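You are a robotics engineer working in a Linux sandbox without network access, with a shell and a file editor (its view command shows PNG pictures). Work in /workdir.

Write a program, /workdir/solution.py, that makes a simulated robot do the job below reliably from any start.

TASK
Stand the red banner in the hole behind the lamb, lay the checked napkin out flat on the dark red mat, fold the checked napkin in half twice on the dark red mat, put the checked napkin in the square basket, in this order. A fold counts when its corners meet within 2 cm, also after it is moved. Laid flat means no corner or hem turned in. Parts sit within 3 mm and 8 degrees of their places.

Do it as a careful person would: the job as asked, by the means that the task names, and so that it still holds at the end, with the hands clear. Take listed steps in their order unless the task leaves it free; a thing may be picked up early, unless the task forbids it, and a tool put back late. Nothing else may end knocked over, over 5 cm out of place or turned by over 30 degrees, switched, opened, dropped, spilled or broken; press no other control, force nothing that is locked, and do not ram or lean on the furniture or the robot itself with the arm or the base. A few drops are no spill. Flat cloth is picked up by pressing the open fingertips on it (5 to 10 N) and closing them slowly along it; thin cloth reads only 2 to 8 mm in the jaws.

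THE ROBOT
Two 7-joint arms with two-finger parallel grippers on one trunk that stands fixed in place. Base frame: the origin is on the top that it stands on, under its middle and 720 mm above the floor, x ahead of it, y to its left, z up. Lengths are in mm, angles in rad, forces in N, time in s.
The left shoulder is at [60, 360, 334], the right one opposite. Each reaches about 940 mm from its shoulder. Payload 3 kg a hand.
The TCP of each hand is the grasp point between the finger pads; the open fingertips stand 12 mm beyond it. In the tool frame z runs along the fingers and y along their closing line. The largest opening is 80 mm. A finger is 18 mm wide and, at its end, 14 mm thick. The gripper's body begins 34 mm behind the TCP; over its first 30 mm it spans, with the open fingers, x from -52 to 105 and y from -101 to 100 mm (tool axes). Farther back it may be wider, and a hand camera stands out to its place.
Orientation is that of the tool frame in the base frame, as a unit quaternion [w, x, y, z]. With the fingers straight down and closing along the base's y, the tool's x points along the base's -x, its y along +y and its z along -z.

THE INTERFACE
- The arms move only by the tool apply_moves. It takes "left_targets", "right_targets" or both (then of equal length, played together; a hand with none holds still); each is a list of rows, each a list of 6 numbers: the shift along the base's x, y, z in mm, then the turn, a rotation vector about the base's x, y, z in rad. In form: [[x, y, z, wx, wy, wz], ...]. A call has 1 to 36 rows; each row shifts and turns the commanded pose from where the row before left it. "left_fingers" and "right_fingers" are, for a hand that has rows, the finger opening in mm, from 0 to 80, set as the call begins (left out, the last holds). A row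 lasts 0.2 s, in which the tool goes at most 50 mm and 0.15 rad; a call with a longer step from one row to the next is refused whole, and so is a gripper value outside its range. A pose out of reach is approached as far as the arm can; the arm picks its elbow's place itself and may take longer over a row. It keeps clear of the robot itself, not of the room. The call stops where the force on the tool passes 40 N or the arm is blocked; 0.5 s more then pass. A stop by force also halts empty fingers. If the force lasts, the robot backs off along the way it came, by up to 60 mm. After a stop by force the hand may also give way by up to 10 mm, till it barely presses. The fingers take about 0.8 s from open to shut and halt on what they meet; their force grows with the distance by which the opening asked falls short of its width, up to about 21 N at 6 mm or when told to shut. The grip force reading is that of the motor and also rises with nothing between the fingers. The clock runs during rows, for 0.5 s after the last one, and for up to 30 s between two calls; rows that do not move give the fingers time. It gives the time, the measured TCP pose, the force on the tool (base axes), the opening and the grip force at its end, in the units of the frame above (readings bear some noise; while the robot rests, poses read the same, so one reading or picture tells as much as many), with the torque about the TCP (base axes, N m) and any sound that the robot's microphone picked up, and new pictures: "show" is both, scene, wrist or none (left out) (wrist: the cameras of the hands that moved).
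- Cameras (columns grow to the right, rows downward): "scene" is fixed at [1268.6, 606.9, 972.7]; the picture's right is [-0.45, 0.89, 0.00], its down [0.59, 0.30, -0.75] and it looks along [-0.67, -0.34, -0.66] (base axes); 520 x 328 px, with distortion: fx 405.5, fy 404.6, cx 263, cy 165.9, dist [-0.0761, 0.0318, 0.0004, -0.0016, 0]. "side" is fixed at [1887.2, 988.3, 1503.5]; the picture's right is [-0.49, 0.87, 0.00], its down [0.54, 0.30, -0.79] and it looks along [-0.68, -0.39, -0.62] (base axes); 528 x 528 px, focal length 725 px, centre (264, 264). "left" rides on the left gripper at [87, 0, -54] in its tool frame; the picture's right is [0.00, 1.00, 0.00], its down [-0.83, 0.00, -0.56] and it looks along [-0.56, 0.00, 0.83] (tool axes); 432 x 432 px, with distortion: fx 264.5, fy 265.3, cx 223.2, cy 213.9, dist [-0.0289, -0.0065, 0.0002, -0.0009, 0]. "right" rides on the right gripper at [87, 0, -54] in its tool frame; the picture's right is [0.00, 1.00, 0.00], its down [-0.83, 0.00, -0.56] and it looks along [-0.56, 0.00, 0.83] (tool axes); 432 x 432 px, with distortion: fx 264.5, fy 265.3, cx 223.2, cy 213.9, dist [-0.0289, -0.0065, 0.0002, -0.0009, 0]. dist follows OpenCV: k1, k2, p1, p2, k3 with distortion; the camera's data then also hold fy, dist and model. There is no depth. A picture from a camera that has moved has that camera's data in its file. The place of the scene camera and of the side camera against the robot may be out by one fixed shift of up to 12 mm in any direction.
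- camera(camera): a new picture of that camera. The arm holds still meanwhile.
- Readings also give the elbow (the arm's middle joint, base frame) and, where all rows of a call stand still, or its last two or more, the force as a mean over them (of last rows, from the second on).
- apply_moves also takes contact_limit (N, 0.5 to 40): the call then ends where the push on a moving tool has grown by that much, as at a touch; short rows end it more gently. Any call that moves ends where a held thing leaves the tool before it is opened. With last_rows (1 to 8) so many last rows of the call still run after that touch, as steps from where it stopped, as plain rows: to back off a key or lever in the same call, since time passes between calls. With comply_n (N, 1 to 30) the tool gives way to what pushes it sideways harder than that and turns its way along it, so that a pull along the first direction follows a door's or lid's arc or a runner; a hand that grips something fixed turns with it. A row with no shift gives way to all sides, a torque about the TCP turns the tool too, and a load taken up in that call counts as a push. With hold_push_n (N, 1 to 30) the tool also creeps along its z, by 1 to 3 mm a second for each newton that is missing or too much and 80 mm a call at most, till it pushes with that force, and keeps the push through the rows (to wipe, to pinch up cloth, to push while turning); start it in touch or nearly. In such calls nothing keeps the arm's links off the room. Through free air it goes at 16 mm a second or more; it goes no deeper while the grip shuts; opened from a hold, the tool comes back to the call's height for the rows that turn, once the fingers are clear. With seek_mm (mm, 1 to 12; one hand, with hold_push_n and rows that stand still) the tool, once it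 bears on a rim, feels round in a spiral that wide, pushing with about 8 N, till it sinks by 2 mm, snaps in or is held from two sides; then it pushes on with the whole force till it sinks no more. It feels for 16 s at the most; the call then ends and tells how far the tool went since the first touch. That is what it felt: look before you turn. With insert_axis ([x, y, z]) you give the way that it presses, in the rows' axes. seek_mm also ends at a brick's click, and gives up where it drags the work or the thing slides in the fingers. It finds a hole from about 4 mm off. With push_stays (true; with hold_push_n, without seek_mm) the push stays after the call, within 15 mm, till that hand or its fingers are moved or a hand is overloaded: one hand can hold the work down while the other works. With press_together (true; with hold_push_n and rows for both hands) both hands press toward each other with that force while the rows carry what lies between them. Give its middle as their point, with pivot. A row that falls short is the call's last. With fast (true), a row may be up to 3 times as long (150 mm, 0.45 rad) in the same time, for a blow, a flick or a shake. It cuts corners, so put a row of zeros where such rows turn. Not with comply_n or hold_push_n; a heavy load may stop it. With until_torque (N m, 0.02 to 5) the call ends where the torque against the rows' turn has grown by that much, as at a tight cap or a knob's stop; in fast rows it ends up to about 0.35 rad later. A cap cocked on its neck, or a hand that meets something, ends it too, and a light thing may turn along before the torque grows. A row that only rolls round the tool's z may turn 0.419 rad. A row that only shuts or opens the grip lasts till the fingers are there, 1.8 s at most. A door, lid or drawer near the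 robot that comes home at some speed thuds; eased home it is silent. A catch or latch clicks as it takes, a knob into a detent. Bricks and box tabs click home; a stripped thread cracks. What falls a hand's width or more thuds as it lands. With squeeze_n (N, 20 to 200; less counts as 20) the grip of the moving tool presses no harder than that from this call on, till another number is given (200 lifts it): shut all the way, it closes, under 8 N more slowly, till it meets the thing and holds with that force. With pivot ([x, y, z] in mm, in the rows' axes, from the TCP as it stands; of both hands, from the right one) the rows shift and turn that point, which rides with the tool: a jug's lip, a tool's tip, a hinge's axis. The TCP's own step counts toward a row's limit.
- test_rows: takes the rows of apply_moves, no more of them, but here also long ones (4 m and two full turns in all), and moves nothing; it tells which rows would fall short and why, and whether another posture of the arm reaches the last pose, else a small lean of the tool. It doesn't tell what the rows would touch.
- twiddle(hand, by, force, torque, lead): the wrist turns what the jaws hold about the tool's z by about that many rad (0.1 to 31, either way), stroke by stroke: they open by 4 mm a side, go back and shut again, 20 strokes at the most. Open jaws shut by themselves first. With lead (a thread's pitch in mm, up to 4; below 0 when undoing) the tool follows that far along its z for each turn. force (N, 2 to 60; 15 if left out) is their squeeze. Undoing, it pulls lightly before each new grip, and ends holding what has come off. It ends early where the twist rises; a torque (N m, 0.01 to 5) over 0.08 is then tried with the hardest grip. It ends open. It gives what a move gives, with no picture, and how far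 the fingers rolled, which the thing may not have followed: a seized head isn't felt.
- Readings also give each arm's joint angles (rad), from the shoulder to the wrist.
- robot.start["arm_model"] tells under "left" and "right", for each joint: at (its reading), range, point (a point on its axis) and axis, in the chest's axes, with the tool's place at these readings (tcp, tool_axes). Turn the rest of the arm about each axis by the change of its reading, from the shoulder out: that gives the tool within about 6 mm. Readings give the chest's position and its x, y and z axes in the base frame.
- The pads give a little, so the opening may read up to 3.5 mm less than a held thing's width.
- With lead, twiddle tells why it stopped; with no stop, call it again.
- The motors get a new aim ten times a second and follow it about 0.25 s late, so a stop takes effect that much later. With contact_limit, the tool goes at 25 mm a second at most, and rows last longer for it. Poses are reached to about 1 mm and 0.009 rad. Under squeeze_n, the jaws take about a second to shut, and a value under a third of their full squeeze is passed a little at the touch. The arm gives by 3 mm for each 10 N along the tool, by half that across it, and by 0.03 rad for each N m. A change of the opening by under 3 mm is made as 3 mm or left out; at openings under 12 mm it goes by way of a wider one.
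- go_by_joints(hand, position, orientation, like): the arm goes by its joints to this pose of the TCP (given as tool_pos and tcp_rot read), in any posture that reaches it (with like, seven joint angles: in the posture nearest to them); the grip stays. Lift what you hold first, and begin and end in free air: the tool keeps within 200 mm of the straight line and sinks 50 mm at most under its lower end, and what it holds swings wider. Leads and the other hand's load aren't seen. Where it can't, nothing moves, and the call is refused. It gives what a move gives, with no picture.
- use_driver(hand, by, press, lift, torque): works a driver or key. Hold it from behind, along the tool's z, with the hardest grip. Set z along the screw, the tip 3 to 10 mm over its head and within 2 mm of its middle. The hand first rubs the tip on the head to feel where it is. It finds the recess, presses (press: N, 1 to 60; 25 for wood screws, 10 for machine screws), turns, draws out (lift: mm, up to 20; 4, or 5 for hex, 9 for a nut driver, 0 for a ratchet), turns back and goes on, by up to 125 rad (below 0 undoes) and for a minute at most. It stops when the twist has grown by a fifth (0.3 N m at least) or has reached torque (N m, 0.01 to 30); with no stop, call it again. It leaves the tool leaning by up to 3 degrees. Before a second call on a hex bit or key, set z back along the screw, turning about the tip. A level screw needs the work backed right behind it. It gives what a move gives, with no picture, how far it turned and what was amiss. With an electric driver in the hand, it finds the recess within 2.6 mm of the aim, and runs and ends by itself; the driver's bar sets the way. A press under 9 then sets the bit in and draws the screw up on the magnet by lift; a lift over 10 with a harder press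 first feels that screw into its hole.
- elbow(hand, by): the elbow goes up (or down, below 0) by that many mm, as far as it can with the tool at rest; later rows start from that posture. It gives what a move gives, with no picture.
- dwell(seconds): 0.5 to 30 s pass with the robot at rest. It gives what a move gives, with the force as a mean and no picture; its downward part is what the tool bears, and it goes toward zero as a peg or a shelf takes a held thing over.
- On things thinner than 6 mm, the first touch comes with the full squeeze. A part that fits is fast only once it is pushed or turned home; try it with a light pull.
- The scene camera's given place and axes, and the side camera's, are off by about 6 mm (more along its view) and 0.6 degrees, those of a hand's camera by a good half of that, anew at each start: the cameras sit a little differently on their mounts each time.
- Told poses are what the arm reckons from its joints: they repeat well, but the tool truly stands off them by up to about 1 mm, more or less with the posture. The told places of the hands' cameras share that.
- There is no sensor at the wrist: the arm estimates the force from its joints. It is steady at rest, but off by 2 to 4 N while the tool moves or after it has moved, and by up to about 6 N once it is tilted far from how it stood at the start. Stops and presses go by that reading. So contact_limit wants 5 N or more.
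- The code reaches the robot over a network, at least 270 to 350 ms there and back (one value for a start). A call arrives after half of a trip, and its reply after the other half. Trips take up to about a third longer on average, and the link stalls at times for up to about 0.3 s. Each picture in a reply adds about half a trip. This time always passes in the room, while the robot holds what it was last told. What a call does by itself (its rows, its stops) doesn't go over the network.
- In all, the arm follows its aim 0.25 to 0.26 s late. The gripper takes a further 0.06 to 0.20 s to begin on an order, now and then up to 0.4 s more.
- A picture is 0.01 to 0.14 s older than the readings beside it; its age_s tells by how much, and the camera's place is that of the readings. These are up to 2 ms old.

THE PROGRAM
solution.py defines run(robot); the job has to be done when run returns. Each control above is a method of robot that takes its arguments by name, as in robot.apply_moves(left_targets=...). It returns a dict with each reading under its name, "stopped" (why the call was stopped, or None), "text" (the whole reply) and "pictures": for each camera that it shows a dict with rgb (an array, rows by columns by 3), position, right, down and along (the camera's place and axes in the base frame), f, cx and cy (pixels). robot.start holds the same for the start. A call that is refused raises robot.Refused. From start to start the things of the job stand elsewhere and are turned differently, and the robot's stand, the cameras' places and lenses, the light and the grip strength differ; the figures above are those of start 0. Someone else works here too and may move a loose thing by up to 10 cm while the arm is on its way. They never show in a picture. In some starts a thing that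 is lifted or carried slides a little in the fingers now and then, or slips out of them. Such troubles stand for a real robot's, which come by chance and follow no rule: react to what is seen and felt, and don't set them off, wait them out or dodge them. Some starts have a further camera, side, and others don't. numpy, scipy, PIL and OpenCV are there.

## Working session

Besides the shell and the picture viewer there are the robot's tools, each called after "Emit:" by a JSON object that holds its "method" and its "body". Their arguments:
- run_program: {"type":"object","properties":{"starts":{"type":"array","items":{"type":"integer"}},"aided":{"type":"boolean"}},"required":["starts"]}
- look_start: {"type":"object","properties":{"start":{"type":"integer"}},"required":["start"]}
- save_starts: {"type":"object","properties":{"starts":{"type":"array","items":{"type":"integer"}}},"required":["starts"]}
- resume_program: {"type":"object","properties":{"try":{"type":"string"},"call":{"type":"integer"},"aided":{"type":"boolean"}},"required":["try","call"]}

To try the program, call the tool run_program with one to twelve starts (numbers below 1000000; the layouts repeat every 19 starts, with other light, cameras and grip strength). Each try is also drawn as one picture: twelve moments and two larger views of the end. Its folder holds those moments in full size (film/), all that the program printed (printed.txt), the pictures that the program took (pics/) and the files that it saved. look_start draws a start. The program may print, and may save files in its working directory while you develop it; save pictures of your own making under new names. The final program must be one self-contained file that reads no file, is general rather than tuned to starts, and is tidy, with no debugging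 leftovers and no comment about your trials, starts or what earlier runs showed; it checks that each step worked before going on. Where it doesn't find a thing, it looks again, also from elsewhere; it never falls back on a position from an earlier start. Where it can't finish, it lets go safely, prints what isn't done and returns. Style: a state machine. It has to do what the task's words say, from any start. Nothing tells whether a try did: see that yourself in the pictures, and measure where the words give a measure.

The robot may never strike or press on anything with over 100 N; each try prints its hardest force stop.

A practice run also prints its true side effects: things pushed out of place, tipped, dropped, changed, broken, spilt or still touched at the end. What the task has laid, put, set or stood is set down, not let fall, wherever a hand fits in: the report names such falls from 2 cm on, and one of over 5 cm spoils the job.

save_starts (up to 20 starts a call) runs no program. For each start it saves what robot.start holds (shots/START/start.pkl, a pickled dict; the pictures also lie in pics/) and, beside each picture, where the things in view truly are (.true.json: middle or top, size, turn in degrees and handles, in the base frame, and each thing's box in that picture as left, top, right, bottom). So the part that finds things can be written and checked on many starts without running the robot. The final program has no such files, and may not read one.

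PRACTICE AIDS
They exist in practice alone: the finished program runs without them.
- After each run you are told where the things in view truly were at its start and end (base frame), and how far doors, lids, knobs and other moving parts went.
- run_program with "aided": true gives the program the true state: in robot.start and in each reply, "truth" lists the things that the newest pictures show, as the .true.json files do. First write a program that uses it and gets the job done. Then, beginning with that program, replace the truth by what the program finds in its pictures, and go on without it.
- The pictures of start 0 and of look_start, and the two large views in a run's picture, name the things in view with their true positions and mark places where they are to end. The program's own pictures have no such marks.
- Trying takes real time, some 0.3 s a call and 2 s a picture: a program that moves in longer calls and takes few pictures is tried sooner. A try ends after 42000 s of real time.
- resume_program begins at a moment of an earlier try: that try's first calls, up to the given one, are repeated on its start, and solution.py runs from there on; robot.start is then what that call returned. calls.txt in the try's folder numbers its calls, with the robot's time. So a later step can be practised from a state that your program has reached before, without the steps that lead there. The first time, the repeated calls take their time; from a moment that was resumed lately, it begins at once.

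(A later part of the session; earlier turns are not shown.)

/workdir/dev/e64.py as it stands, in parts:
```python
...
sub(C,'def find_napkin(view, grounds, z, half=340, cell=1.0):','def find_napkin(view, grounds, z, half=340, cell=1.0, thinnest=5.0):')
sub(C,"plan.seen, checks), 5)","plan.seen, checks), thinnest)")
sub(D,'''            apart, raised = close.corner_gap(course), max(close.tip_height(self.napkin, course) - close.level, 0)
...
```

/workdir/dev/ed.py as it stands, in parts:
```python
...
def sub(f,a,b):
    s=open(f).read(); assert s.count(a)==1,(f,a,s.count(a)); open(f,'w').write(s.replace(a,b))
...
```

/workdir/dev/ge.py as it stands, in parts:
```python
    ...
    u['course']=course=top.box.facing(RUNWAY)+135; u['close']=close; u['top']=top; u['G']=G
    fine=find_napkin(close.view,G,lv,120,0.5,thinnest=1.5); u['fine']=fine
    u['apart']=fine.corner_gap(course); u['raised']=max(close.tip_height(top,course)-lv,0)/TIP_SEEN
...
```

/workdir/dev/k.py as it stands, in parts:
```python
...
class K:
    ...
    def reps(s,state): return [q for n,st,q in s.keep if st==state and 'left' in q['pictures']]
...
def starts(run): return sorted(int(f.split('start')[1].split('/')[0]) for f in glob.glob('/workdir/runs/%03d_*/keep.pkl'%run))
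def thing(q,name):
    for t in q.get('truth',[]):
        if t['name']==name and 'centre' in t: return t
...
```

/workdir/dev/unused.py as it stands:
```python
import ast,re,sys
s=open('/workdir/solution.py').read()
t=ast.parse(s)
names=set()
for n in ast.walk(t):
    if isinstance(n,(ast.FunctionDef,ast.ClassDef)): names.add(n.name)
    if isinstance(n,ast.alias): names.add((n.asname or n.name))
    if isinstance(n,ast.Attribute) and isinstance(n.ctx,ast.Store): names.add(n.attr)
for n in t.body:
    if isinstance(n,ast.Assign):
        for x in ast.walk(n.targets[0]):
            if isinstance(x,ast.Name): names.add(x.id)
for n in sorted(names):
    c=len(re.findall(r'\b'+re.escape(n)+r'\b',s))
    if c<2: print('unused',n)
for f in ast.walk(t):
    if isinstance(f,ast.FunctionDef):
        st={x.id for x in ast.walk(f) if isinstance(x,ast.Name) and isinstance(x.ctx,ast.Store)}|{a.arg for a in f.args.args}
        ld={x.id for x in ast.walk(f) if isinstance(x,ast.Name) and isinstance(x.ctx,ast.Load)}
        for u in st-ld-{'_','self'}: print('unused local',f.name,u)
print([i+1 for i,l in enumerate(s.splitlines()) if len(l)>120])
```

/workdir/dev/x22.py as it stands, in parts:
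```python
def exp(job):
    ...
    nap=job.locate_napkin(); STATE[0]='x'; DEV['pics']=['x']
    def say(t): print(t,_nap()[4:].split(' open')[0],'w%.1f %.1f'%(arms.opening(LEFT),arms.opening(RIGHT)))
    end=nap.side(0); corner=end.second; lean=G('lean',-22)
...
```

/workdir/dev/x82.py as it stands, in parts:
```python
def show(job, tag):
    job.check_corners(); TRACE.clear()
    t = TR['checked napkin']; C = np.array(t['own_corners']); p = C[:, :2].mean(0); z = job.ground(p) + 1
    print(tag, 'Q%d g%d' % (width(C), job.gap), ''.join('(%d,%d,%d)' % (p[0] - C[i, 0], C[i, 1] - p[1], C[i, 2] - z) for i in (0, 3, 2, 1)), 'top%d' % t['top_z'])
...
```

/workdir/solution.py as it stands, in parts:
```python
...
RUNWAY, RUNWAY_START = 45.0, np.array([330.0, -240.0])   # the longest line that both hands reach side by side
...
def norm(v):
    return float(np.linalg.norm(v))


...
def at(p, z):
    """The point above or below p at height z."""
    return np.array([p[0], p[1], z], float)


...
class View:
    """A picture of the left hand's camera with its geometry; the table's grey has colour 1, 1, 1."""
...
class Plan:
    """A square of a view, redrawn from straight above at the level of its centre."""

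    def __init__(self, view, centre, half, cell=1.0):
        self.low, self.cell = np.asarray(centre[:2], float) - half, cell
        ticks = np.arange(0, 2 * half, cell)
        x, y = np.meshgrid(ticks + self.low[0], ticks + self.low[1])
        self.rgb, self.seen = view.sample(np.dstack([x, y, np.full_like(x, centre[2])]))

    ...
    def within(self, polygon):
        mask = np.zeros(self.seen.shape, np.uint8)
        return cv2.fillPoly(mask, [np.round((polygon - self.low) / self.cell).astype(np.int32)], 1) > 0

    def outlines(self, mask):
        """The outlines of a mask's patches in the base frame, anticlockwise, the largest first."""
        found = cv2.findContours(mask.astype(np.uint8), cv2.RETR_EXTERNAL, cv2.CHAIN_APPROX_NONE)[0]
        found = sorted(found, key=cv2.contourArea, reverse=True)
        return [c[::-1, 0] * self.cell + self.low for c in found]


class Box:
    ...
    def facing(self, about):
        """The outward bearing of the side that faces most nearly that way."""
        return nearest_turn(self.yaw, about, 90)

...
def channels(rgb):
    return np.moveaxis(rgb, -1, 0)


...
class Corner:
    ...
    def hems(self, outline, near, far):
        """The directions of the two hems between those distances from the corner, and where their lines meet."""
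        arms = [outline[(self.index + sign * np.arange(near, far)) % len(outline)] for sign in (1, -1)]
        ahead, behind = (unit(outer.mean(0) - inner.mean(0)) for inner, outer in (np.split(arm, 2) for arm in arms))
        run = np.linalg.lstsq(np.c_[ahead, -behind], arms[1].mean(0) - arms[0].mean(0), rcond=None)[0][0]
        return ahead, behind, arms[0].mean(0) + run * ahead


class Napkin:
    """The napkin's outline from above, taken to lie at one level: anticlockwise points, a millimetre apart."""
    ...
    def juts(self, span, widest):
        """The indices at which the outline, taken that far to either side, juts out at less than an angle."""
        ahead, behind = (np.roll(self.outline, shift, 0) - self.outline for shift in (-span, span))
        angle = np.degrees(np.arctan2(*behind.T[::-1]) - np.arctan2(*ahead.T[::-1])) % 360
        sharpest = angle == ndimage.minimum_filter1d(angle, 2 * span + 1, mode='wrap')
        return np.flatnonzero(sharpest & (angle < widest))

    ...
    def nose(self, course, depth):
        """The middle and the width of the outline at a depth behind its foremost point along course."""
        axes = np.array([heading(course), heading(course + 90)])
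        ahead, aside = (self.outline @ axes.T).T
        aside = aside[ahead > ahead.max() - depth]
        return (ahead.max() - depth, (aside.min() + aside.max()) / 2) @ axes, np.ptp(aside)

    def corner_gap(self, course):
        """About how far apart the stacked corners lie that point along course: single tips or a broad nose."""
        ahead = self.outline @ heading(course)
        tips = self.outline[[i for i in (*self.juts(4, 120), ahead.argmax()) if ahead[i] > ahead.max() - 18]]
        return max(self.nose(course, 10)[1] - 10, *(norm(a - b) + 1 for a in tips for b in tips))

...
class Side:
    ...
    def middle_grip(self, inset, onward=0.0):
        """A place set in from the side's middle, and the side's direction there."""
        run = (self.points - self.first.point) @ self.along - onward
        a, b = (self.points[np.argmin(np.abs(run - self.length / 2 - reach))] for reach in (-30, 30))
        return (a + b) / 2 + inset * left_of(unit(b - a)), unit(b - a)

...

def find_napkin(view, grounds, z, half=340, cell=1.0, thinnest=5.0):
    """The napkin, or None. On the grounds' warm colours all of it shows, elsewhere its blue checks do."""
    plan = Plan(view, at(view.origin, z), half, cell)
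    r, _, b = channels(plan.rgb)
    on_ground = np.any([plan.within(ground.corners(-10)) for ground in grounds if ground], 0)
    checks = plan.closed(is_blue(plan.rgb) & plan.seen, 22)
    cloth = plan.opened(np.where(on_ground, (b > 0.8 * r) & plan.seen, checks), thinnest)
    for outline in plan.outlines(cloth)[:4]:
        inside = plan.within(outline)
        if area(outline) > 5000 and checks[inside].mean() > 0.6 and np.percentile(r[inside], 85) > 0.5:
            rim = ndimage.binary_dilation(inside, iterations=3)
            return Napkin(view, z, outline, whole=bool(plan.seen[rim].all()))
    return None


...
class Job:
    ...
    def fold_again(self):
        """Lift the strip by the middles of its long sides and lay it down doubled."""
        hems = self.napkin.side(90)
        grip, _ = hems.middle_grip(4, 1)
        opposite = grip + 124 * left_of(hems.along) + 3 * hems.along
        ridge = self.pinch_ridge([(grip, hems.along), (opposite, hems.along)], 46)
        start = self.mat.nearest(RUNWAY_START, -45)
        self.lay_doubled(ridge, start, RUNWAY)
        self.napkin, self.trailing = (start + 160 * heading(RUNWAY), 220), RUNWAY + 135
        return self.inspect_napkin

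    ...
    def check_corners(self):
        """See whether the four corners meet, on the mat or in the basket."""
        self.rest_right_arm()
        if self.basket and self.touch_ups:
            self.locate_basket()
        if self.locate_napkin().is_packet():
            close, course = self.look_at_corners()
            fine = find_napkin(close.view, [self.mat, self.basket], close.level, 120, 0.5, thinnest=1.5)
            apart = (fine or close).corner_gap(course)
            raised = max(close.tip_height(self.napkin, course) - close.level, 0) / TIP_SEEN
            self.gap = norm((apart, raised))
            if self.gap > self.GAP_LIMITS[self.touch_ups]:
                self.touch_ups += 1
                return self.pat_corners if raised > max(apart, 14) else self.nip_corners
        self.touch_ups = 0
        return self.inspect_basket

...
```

```bash
cd /workdir; sed -n 1,271p src/a_core.py
```

```text
"""Stand the banner behind the lamb, spread the napkin, fold it twice and put it in the basket.

A state machine: each state looks, acts, checks the outcome and names the next state.
All looking is done with the left hand's camera. Lengths are in mm, angles in degrees.
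"""
from contextlib import suppress
from itertools import combinations, permutations

import cv2
import numpy as np
from scipy import ndimage
from scipy.spatial.transform import Rotation

LEFT, RIGHT = 'left', 'right'
BOTH = (LEFT, RIGHT)
UP = np.array([0.0, 0.0, 1.0])

# The robot
SHOULDER = {LEFT: np.array([60.0, 360.0]), RIGHT: np.array([60.0, -360.0])}
MIN_REACH, MAX_REACH = 300.0, 780.0       # from under the shoulder, with the fingers down
CAMERA_IN_TOOL = np.array([87.0, 0.0, -54.0])
CAMERA_TILT = 34.0                        # between the camera's view and the fingers
PADS_IN_TOOL = np.array([1.2, 0.0, 1.7])  # midway between the open pads' outlines
PADS_APART, FINGER_WIDTH, FINGERTIP = 89.0, 18.0, 12.0
REST = {LEFT: np.array([520.0, 300.0, 320.0]), RIGHT: np.array([520.0, -480.0, 300.0])}
RUNWAY, RUNWAY_START = 45.0, np.array([330.0, -240.0])   # the longest line that both hands reach side by side
TRAVEL_Z = 200.0                          # the fingers clear everything on the table

# The things
MAT_SIZE, MAT_TOP = (520.0, 600.0), 4.0
BASKET_SIDE, BASKET_WALL, BASKET_RIM, BASKET_FLOOR = 220.0, 7.0, 30.0, 5.0
HOLE_RADIUS, HOLE_TOP, HOLE_DEPTH = 4.6, 22.0, 17.0
POLE_RADIUS, POLE_LENGTH = 4.0, 131.0     # from the foot to the middle of the ball
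BALL_RADIUS, BALL_HEIGHT = 5.0, 138.0
CROSS_OUT, CROSS_HEIGHT = 20.0, 111.0     # the flag's cross, out from under the ball
BLOCK_TOP, BLOCK_LEAN = 24.0, 3.5         # in its block the banner leans toward its flag
GRIP_BELOW_BALL, POLE_PITCH = 18.0, 20.0  # how the hand holds the pole
NAPKIN_SIDE, CLOTH = 300.0, 1.3
CORNERS_MEET = 20.0
TIP_SEEN = 0.83                           # the share of a raised corner that is broad enough to show
CHECKS = 20.0                             # a blue and a white stripe


class Setback(Exception):
    """A step did not work as planned; the state machine decides how to go on."""


class Slipped(Setback):
    """The robot stopped because something left the fingers."""


# ---------------------------------------------------------------- geometry

def norm(v):
    return float(np.linalg.norm(v))


def unit(v):
    return np.asarray(v, float) / max(norm(v), 1e-9)


def at(p, z):
    """The point above or below p at height z."""
    return np.array([p[0], p[1], z], float)


def heading(angle):
    return np.array([np.cos(np.radians(angle)), np.sin(np.radians(angle))])


def bearing(v):
    return float(np.degrees(np.arctan2(v[1], v[0])))


def nearest_turn(angle, near, period=360.0):
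    return (angle - near + period / 2) % period - period / 2 + near


def angle_between(a, b):
    return float(np.degrees(np.arccos(np.clip(unit(a) @ unit(b), -1, 1))))


def resample(path, step):
    """Points along a path, a step apart."""
    run = np.r_[0, np.cumsum(np.linalg.norm(np.diff(path, axis=0), axis=1))]
    return np.stack([np.interp(np.arange(0, run[-1], step), run, c) for c in path.T], 1)


def turn_onto(a, b):
    """The smallest rotation that takes direction a to direction b."""
    axis = unit(np.cross(a, b))
    return Rotation.from_rotvec(axis * np.radians(angle_between(a, b))).as_matrix()


def tool(yaw=0.0, pitch=0.0):
    """Fingers down and closing across the yaw's heading; pitch leans the wrist along it."""
    turn = Rotation.from_euler('ZY', [yaw, pitch], degrees=True).as_matrix()
    return turn @ np.diag([-1.0, 1.0, -1.0])


def easy_yaw(hand, place):
    """The middle of the yaws that a hand can take over a place."""
    return bearing(place[:2] - SHOULDER[hand]) + (-45 if hand == LEFT else 45)


def reach(hand, place):
    return norm(place[:2] - SHOULDER[hand])


def within_reach(hand, place, least=MIN_REACH + 20, most=np.inf):
    """The nearest place that lies between those distances from a hand's shoulder."""
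    return SHOULDER[hand] + np.clip(reach(hand, place), least, most) * unit(place[:2] - SHOULDER[hand])


def can_press(hand, place):
    """Close to its shoulder an arm does not press steadily."""
    return 460 < reach(hand, place) < MAX_REACH


# ---------------------------------------------------------------- arms

class Arms:
    """Moves the hands through absolute poses and keeps the latest readings."""

    MAX_ROWS, MAX_TURN = 36, 0.13

    def __init__(self, robot):
        self.robot = robot
        self.reply = robot.start
        self.aim = {}
        self.forget_aims(BOTH)

    def forget_aims(self, hands):
        self.aim.update({h: (self.position(h), self.rotation(h)) for h in hands})

    def position(self, hand):
        return np.array(self.reply[hand + '_tool_pos'], float)

    def rotation(self, hand):
        w, x, y, z = self.reply[hand + '_tcp_rot']
        return Rotation.from_quat([x, y, z, w]).as_matrix()

    def opening(self, hand):
        return float(self.reply[hand + '_gripper_width'])

    def holds(self, hand):
        return 1.2 < self.opening(hand) < 12

    def send(self, rows, fingers=None, **options):
        """One call of rows for each hand; raises Setback if it ends early."""
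        for hand in rows:
            options[hand + '_targets'] = [[float(x) for x in row] for row in rows[hand]]
            if fingers is not None:
                options[hand + '_fingers'] = float(fingers)
        try:
            self.reply = self.robot.apply_moves(**options)
        except self.robot.Refused as refusal:
            self.forget_aims(rows)
            raise Setback(f'a move was refused: {refusal}') from None
        if self.reply['stopped']:
            self.forget_aims(rows)
            kind = Slipped if 'left the tool' in self.reply['stopped'] else Setback
            raise kind(self.reply['stopped'].split(';')[0])

    def follow(self, paths, step=45.0, fingers=None, picture=False, slack=12.0):
        """Lead each hand through its (position, rotation) waypoints; None keeps the last one.

        step is the length of a row: one number, or one for each waypoint.
        """
        aim = {h: self.aim[h] for h in paths}
        rows = {h: [] for h in paths}
        legs = list(zip(*paths.values()))
        for leg, length in zip(legs, np.broadcast_to(step, len(legs))):
            change = {}
            for hand, (p, r) in zip(paths, leg):
                p0, r0 = aim[hand]
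                aim[hand] = (p0 if p is None else np.array(p, float), r0 if r is None else r)
                turn = Rotation.from_matrix(aim[hand][1] @ r0.T).as_rotvec()
                change[hand] = np.r_[aim[hand][0] - p0, turn]
            need = max(max(norm(c[:3]) / length, norm(c[3:]) / self.MAX_TURN) for c in change.values())
            count = max(1, int(np.ceil(need)))
            for hand in paths:
                rows[hand] += [change[hand] / count] * count
        total = len(next(iter(rows.values())))
        for first in range(0, total, self.MAX_ROWS):
            last = first + self.MAX_ROWS
            options = {'show': 'wrist'} if picture and last >= total else {}
            self.send({h: r[first:last] for h, r in rows.items()}, None if first else fingers, **options)
        self.aim.update(aim)
        for hand, (p, r) in aim.items():
            askew = Rotation.from_matrix(r @ self.rotation(hand).T).magnitude()
            if norm(p - self.position(hand)) > slack or askew > 0.1:
                self.forget_aims(paths)
                raise Setback(f'the {hand} hand fell short of its aim')

    def go(self, hand, position=None, rotation=None, **options):
        self.follow({hand: [(position, rotation)]}, **options)

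    def shift(self, shifts, **options):
        self.follow({h: [(self.aim[h][0] + d, None)] for h, d in shifts.items()}, **options)

    def rise(self, hands, z, **options):
        """Bring those of the hands that are lower up to z."""
        low = [h for h in hands if self.aim[h][0][2] < z - 1]
        if low:
            self.follow({h: [(at(self.aim[h][0], np.clip(45, self.aim[h][0][2], z)), None),
                             (at(within_reach(h, self.aim[h][0]), z), None)] for h in low}, **options)

    def lower_until_touch(self, hands, depth, force=7):
        """Lower the hands slowly until they meet something; returns how far they went."""
        aim, top = dict(self.aim), self.position(hands[0])[2]
        with suppress(Setback):
            self.send({h: [-depth / 30 * np.r_[UP, 0, 0, 0]] * 30 for h in hands}, contact_limit=force)
        self.aim.update({h: (at(aim[h][0], self.position(h)[2]), aim[h][1]) for h in hands})
        return top - self.position(hands[0])[2]

    def travel(self, hand, position, rotation, **options):
        """Go to a pose over the top of everything on the table, turning the way the wrist can."""
        poses = self.aim[hand], (position, rotation)
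        here, there = (p if p[2] > TRAVEL_Z else at(within_reach(hand, p), TRAVEL_Z) for p, _ in poses)
        yaws = [nearest_turn(bearing(r[:, 1]) - 90, easy_yaw(hand, p)) for p, r in poses]
        midway = [((here + there) / 2, tool(np.mean(yaws)))] if np.ptp(yaws) > 150 else []
        self.follow({hand: [(here, None), *midway, (there, rotation), (position, None), (None, None)]}, **options)

    def untwist(self, hand):
        """Bring an arm that has begun to wind itself up back to its plain posture."""
        joints = self.reply[hand + '_joint angles']
        if abs(joints[2]) > 0.58 or abs(joints[6] + np.pi / 4) > 2.7:
            with suppress(Setback):
                self.rise([hand], 300)
            plain = np.multiply(self.robot.start[hand + '_joint angles'], (0, 1, 0, 1, 0, 1, 0))
            with suppress(self.robot.Refused):
                self.reply = self.robot.go_by_joints(hand=hand, position=REST[hand].tolist(),
                                                     orientation=[0, 0, 1, 0], like=plain.tolist())
            self.forget_aims([hand])

    def set_fingers(self, hands, opening):
        with suppress(Slipped):
            self.send({h: [np.zeros(6)] for h in hands}, opening)

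    def move_jaws(self, shifts, opening):
        """Bring the fingers to an opening in steps while each hand shifts, so that one fingertip can stand still."""
        now = max(self.opening(h) for h in shifts)
        steps = max(1, int(abs(opening - now) / 11.5))
        for width in np.linspace(now, opening, steps + 1)[1:]:
            with suppress(Slipped):
                self.follow({h: [(self.aim[h][0] + d / steps, None), (None, None)] for h, d in shifts.items()},
                            fingers=width)


class Ridge:
    """Both hands, back to back, with a ridge of cloth between them; turn is the bearing from left to right."""

    def __init__(self, arms, length, turn, pitch, splay=0.0):
        self.arms, self.length, self.turn, self.pitch, self.splay = arms, length, turn, pitch, splay

    def _follow(self, stages, **options):
        self.arms.follow({hand: [(at(middle + side * (self.length / 2 + 1) * heading(turn), z),
                                  tool(turn + yaw, self.pitch)) for middle, z, turn in stages]
                          for hand, side, yaw in ((LEFT, -1, self.splay), (RIGHT, 1, 180 - self.splay))}, **options)

    def lead(self, origin, facing, waypoints, **options):
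        """Lead the ridge's middle through waypoints: how far from the origin toward facing, and how high."""
        self._follow([(origin + ahead * heading(facing), z, self.turn) for ahead, z in waypoints], **options)

    def swing(self, place, z, turn, **options):
        """Carry the ridge to a place and turn it on the way, keeping its length."""
        middle = np.mean([self.arms.aim[hand][0] for hand in BOTH], 0)
        stages = zip(np.linspace(middle, at(place, z), 5)[1:], np.linspace(self.turn, turn, 5)[1:])
        self.turn = turn
        self._follow([(point[:2], point[2], turn) for point, turn in stages] + [(place, z, turn)] * 4, **options)
```

```bash
cd /workdir; for i in 104 105 106 107 108 109 110 111; do echo "## x$i"; grep -v '^\s*$' dev/x$i.py | cut -c1-190 | head -32; done
```

```text
## x104
def spread_napkin(self):
    arms, hem = self.arms, self.napkin.best_hem(self.trailing)
    ridge = self.pinch_ridge(hem.corner_grips(), 47)
    aside = 90 if nearest_turn(hem.facing - ridge.turn, 0) > 0 else -90
    facing = -90 if aside < 0 else 90 if ridge.turn > -30 else 0
    place = self.work_place(-160 if facing == 90 else -100)
    ridge.swing(place - 30 * heading(facing), 200, facing - aside, step=25)
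    ridge.lead(place, facing, [(-170, 310), (-170, 310)], step=25)
    self.check_holding(BOTH)
    descent = (-170, 270), (-125, 225), (45, 75), (108, 36), (98, 25), (100, 20), (100, 16), (112, 16)
    ridge.lead(place, facing, descent, step=[20, 20, 20, 20, 4, 2, 0.8, 4])
    arms.move_jaws({h: at(38 * heading(facing), 0) for h in BOTH}, 66)
    arms.rise(BOTH, TRAVEL_Z, step=25)
    self.napkin, self.trailing = (place, 425), facing + 180
    return self.inspect_napkin
Job.spread_napkin = spread_napkin
def exp(job):
    job.trailing = 180; job.work_from(job.inspect_napkin)
## x105
def halving_grips(self, across):
    (first, forth), (second, back) = grips = [self.side(across + turn).middle_grip(12) for turn in (0, 180)]
    stripes = np.array([self.white_stripe(*grip) for grip in grips])
    shifts = min((nearest_turn(stripes + (edge, -edge), 0, CHECKS) for edge in (-CHECKS / 4, CHECKS / 4)), key=norm)
    print('stripes', stripes.round(1), 'shifts', shifts.round(1))
    return [(first + shifts[0] * forth, forth), (second + shifts[1] * back, back)]
Napkin.halving_grips = lambda self: halving_grips(self, PAR('across', 90))
def exp(job):
    job.trailing = 180; job.work_from(job.inspect_napkin)
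## x106
_cc = Job.check_corners
def check_corners(self):
    inside = 'lay_in_basket' in self.history and 'return_basket' not in self.history
    if not inside: return _cc(self)
    done = self.history[self.history.index('lay_in_basket'):].count('nip_corners')
    self.touch_ups = min(done, 1); _cc(self)
    if done < 2: self.touch_ups = 1; return self.nip_corners
    raise Stop
Job.check_corners = check_corners
## x107
IN, DEPTH = 31, 0.7
def _peek(self, hand, tag):
    self.arms.send({hand: [[0] * 6]}, show='both')
    print(tag, np.round(TR['checked napkin']['own_corners'][1]), _nap().split('top')[1], np.round(self.arms.reply[hand + '_wrist_force']), self.arms.position(hand).round(1))
def _flatten(self, corner):
    arms, outward = self.arms, at(-corner.inward, 0)
    hand = min(BOTH, key=lambda hand: abs(reach(hand, corner.ideal) - 600))
    if hand == RIGHT:
        arms.travel(LEFT, REST[LEFT], tool())
    place = corner.ideal + IN * corner.inward
    yaw = nearest_turn(bearing(outward) + 90, easy_yaw(hand, place), 180)
    self.press({hand: (place, tool(yaw))}, 40, depth=DEPTH, brush=-45 * corner.inward)
    _peek(self, hand, 'pressed')
    arms.move_jaws({hand: -18.5 * outward}, 3)
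    _peek(self, hand, 'shut')
    arms.move_jaws({hand: 22.5 * outward}, 48)
    _peek(self, hand, 'open48')
    arms.move_jaws({hand: 10 * outward}, 68)
    _peek(self, hand, 'open68')
    arms.rise([hand], TRAVEL_Z, step=25)
    _peek(self, hand, 'risen')
Job.flatten = _flatten
def exp(job):
    job.locate_napkin(); c = job.napkin.side(90).second; print('ideal', c.ideal.round(1), 'inward', c.inward.round(2), _nap())
    job.history.append('x'); job.tidy_top_corner(); job.rest_right_arm(); job.locate_napkin(); print(_nap())
## x108
DEPTH = 0.7
def _peek(self, hand, tag):
    self.arms.send({hand: [[0] * 6]}, show='both')
    print(tag, np.round(TR['checked napkin']['own_corners'][1]), _nap().split('top')[1], np.round(self.arms.reply[hand + '_wrist_force']), self.arms.position(hand).round(1))
def _flatten(self, corner):
    arms, outward = self.arms, at(-corner.inward, 0)
    hand = min(BOTH, key=lambda hand: abs(reach(hand, corner.ideal) - 600))
    if hand == RIGHT:
        arms.travel(LEFT, REST[LEFT], tool())
    place = corner.ideal + DEV['in'] * corner.inward
    yaw = nearest_turn(bearing(outward) + 90, easy_yaw(hand, place), 180)
    self.press({hand: (place, tool(yaw))}, 40, depth=DEPTH, brush=-45 * corner.inward)
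    _peek(self, hand, 'pressed')
    arms.move_jaws({hand: -18.5 * outward}, 3)
    _peek(self, hand, 'shut')
    arms.shift({hand: -DEV['dz'] * UP}, step=0.8)
    _peek(self, hand, 'deeper')
    arms.move_jaws({hand: 22.5 * outward}, 48)
    _peek(self, hand, 'open48')
    arms.rise([hand], TRAVEL_Z, step=25)
    _peek(self, hand, 'risen')
Job.flatten = _flatten
def exp(job):
    job.locate_napkin(); c = job.napkin.side(90).second; print('ideal', c.ideal.round(1), 'inward', c.inward.round(2), _nap())
    job.history.append('x'); job.tidy_top_corner(); job.rest_right_arm(); job.locate_napkin(); print(_nap())
## x109
def _flatten(self, corner, inset=31, dz=0):
    arms, outward = self.arms, at(-corner.inward, 0)
    hand = min(BOTH, key=lambda hand: abs(reach(hand, corner.ideal) - 600))
    if hand == RIGHT:
        arms.travel(LEFT, REST[LEFT], tool())
    place = corner.ideal + inset * corner.inward
    yaw = nearest_turn(bearing(outward) + 90, easy_yaw(hand, place), 180)
    self.press({hand: (place, tool(yaw))}, 40, depth=0.7, brush=-45 * corner.inward)
    arms.move_jaws({hand: -18.5 * outward}, 3)
    if dz: arms.shift({hand: -dz * UP}, step=0.8)
    arms.move_jaws({hand: 22.5 * outward}, 48)
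    arms.rise([hand], TRAVEL_Z, step=25)
def _stress(job):
    V = [(31, 1), (31, 0), (27, 1)]; res = {v: [] for v in V}; k = int(job.mat.centre[0] * 100) % 3
    try:
        for n in range(9):
            v = V[(n + k + n // 3) % 3]
            c = job.napkin.side((90, -90, 180)[n % 3]).second
            C = np.array(TR['checked napkin']['own_corners']); i = np.argmin(np.linalg.norm(C[:, :2] - c.ideal, axis=1))
            if TR['checked napkin']['lies_open'] < 0.97: break
            try: _flatten(job, c, *v)
            except Setback as s:
                print(v, s); job.arms.set_fingers(BOTH, 48); job.arms.rise(BOTH, TRAVEL_Z)
            job.rest_right_arm(); job.locate_napkin()
            E = np.array(TR['checked napkin']['own_corners']); dia = lambda P: norm(P[i] - P[(i + 2) % 4])
            res[v].append('%d>%d/%d' % (dia(C), dia(E), E[i, 2]))
    finally:
        for v, r in res.items(): print('V', *v, *r)
        TRACE.clear()
    raise Stop
_stress.__name__ = 'tidy_top_corner'; Job.tidy_top_corner = _stress
## x110
def _flatten(self, corner, inset=31, dz=0):
    arms, outward = self.arms, at(-corner.inward, 0)
    hand = min(BOTH, key=lambda hand: abs(reach(hand, corner.ideal) - 600))
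    if hand == RIGHT:
        arms.travel(LEFT, REST[LEFT], tool())
    place = corner.ideal + inset * corner.inward
    yaw = nearest_turn(bearing(outward) + 90, easy_yaw(hand, place), 180)
    self.press({hand: (place, tool(yaw))}, 40, depth=0.7, brush=-45 * corner.inward)
    arms.move_jaws({hand: -18.5 * outward}, 3)
    if dz: arms.shift({hand: -dz * UP}, step=0.8)
    arms.move_jaws({hand: 22.5 * outward}, 48)
    arms.rise([hand], TRAVEL_Z, step=25)
def _stress(job):
    V = [(31, 1), (31, 0), (27, 1)]; res = {v: [] for v in V}; k = int(job.mat.centre[0] * 100) % 3
    try:
        for n in range(9):
            v = V[(n + k + n // 3) % 3]
            c = job.napkin.side((90, -90, 180)[n % 3]).second
            C = np.array(TR['checked napkin']['own_corners']); i = np.argmin(np.linalg.norm(C[:, :2] - c.ideal, axis=1))
            if TR['checked napkin']['lies_open'] < 0.97: break
            try: _flatten(job, c, *v)
            except Setback as s:
                print(v, s); job.arms.set_fingers(BOTH, 48); job.arms.rise(BOTH, TRAVEL_Z)
            job.rest_right_arm(); job.locate_napkin()
            E = np.array(TR['checked napkin']['own_corners']); dia = lambda P: norm(P[i] - P[(i + 2) % 4])
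            res[v].append('%d>%d/%d' % (dia(C), dia(E), E[i, 2]))
    finally:
        for v, r in res.items(): print('V', *v, *r)
        TRACE.clear()
    raise Stop
_stress.__name__ = 'tidy_top_corner'; Job.tidy_top_corner = _stress
def exp(job):
## x111
def _peek(self, tag):
    self.arms.send({LEFT: [[0] * 6]}, show='both')
    C = np.array(TR['checked napkin']['own_corners']); print(tag, _rel(C), end=' ')
def _fa(self):
    hems, arms = self.napkin.side(90), self.arms
    grip, _ = hems.middle_grip(PAR('inset', 4), PAR('on', 1))
    opposite = grip + 124 * left_of(hems.along) + PAR('skew', 3) * hems.along
    ridge = self.pinch_ridge([(grip, hems.along), (opposite, hems.along)], 46)
    start, facing, drop = self.mat.nearest(RUNWAY_START, -45), RUNWAY, 150
    self.arms.rise(BOTH, drop + 20, step=18)
    ridge.length += PAR('taut', 0); ridge.splay = PAR('splay', 0); ridge.pitch += PAR('pitch', 0)
    ridge.swing(start, drop + 20, nearest_turn(facing + 90, -45, 180), step=20)
    self.check_holding(BOTH)
    if PAR('peek', 1): _peek(self, 'hang')
    descent = drop * np.array([(0.07, 1.03), (0.47, 0.88), (0.8, 0.67), (1.1, 0.39)])
    way = [*descent, (drop + 45, 30), (drop + 65, 24), (drop + 75, 22)]
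    side, turn = PAR('side', [0] * 7), PAR('turn', [0] * 7)
    ridge._follow([(start + d * heading(facing) + s * heading(facing + 90), z, ridge.turn + t) for (d, z), s, t in zip(way, side, turn)], step=[14] * 6 + [4])
    if PAR('peek', 1): _peek(self, 'down')
    self.arms.move_jaws({h: at(10 * heading(facing), 0) for h in BOTH}, 28)
    self.arms.rise(BOTH, TRAVEL_Z, step=25)
    self.napkin, self.trailing = (start + 160 * heading(RUNWAY), 220), RUNWAY + 135
    return self.inspect_napkin
def exp(job):
    job.locate_napkin(); print(_nap()); _fa(job); job.rest_right_arm(); job.locate_napkin(); print(_nap())
```

```bash
cd /workdir; cat dev/ed.py; cat > dev/e69.py <<'EOF'
from ed import *
sub(D,"hems.middle_grip(4, 1)","hems.middle_grip(4, -3)")
sub(D,"+ 3 * hems.along","+ 9 * hems.along")
sub(D,"""            fine = find_napkin(close.view, [self.mat, self.basket], close.level, 120, 0.5, thinnest=1.5)
            apart = (fine or close).corner_gap(course)
""","""            apart = close.with_tips(course).corner_gap(course)
""")
sub(C,'''    def corner_gap(self, course):
''','''    def with_tips(self, course):
        """The part round the foremost point along course, drawn so finely that thin tips show."""
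        plan = Plan(self.view, at(self.nose(course, 10)[0], self.level), 45, 0.25)
        r, _, b = channels(plan.rgb)
        cloth = ndimage.binary_propagation(plan.within(self.outline), mask=(b > 0.7 * r) & plan.seen)
        return Napkin(self.view, self.level, plan.outlines(cloth)[0], whole=False)

    def corner_gap(self, course):
''')
sub(C,"self.juts(4, 120)","self.juts(4, 135)")
sub(C,"cell=1.0, thinnest=5.0):","cell=1.0):")
sub(C,"checks), thinnest)","checks), 5)")
EOF
cd dev; PYTHONPATH=. python3 e69.py; cd ..
sed -i "s/fine=find_napkin(close.view,G,lv,120,0.5,thinnest=1.5)/fine=close.with_tips(course)/" dev/ge.py; time python3 dev/ge.py
cat src/[a-z]_*.py > solution.py; python3 -c "import solution"; python3 dev/unused.py; awk 'length>120' solution.py; grep -n -i "truth\|DEV\|open(" solution.py
```

```text
A,B,C,D=('/workdir/src/'+n for n in ('a_core.py','b_vision.py','c_cloth.py','d_job.py'))
def sub(f,a,b):
    s=open(f).read(); assert s.count(a)==1,(f,a,s.count(a)); open(f,'w').write(s.replace(a,b))
def span(f,a,z,b):
    s=open(f).read(); i=s.index(a); j=s.index(z,i+1); open(f,'w').write(s[:i]+b+s[j:])
old n 155 corr 0.75 bias -0.7 sd 3.7 >14: 33/37 bad, 23/88 good >16: 31/37 bad, 4/88 good >18: 26/37 bad, 3/88 good
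apart n 155 corr 0.74 bias -1.2 sd 4.0 >14: 17/18 bad, 16/109 good >16: 16/18 bad, 2/109 good >18: 15/18 bad, 1/109 good
raised n 155 corr 0.61 bias -2.3 sd 4.7 >14: 7/10 bad, 7/138 good >16: 5/10 bad, 0/138 good >18: 3/10 bad, 0/138 good
[]
real	0m15.472s
user	0m12.669s
sys	0m3.862s
```

```bash
cd /workdir; cp solution.py tmp/final_293.py; cp -r src tmp/src_293; cat > dev/gm.py <<'EOF'
from k import *
for s in starts(292):
    k=K(292,s); R=k.reps('check_corners')
    if len(R)<2: continue
    V=[View(q,k.white,k.err) for q in R]
    i=next(i for i,v in enumerate(V) if v.origin[2]<170)
    top=find_napkin(V[i-1],[k.mat],5.3); close=find_napkin(V[i],[k.mat],6.6,120,0.5); course=top.box.facing(RUNWAY)+135
    C=np.array(thing(R[i],'checked napkin')['own_corners'])
    print(s,'%.1f %.1f'%(close.with_tips(course).corner_gap(course),max(norm((a-b)[:2]) for a,b in combinations(C,2))))
EOF
python3 dev/gm.py
```

```text
583 19.9 19.7
584 7.8 11.7
585 7.9 8.9
586 7.7 18.4
587 8.0 7.8
588 5.0 8.1
589 6.9 9.5
590 9.2 8.1
591 8.9 8.2
592 13.1 12.4
593 7.6 8.9
594 7.1 10.3
```

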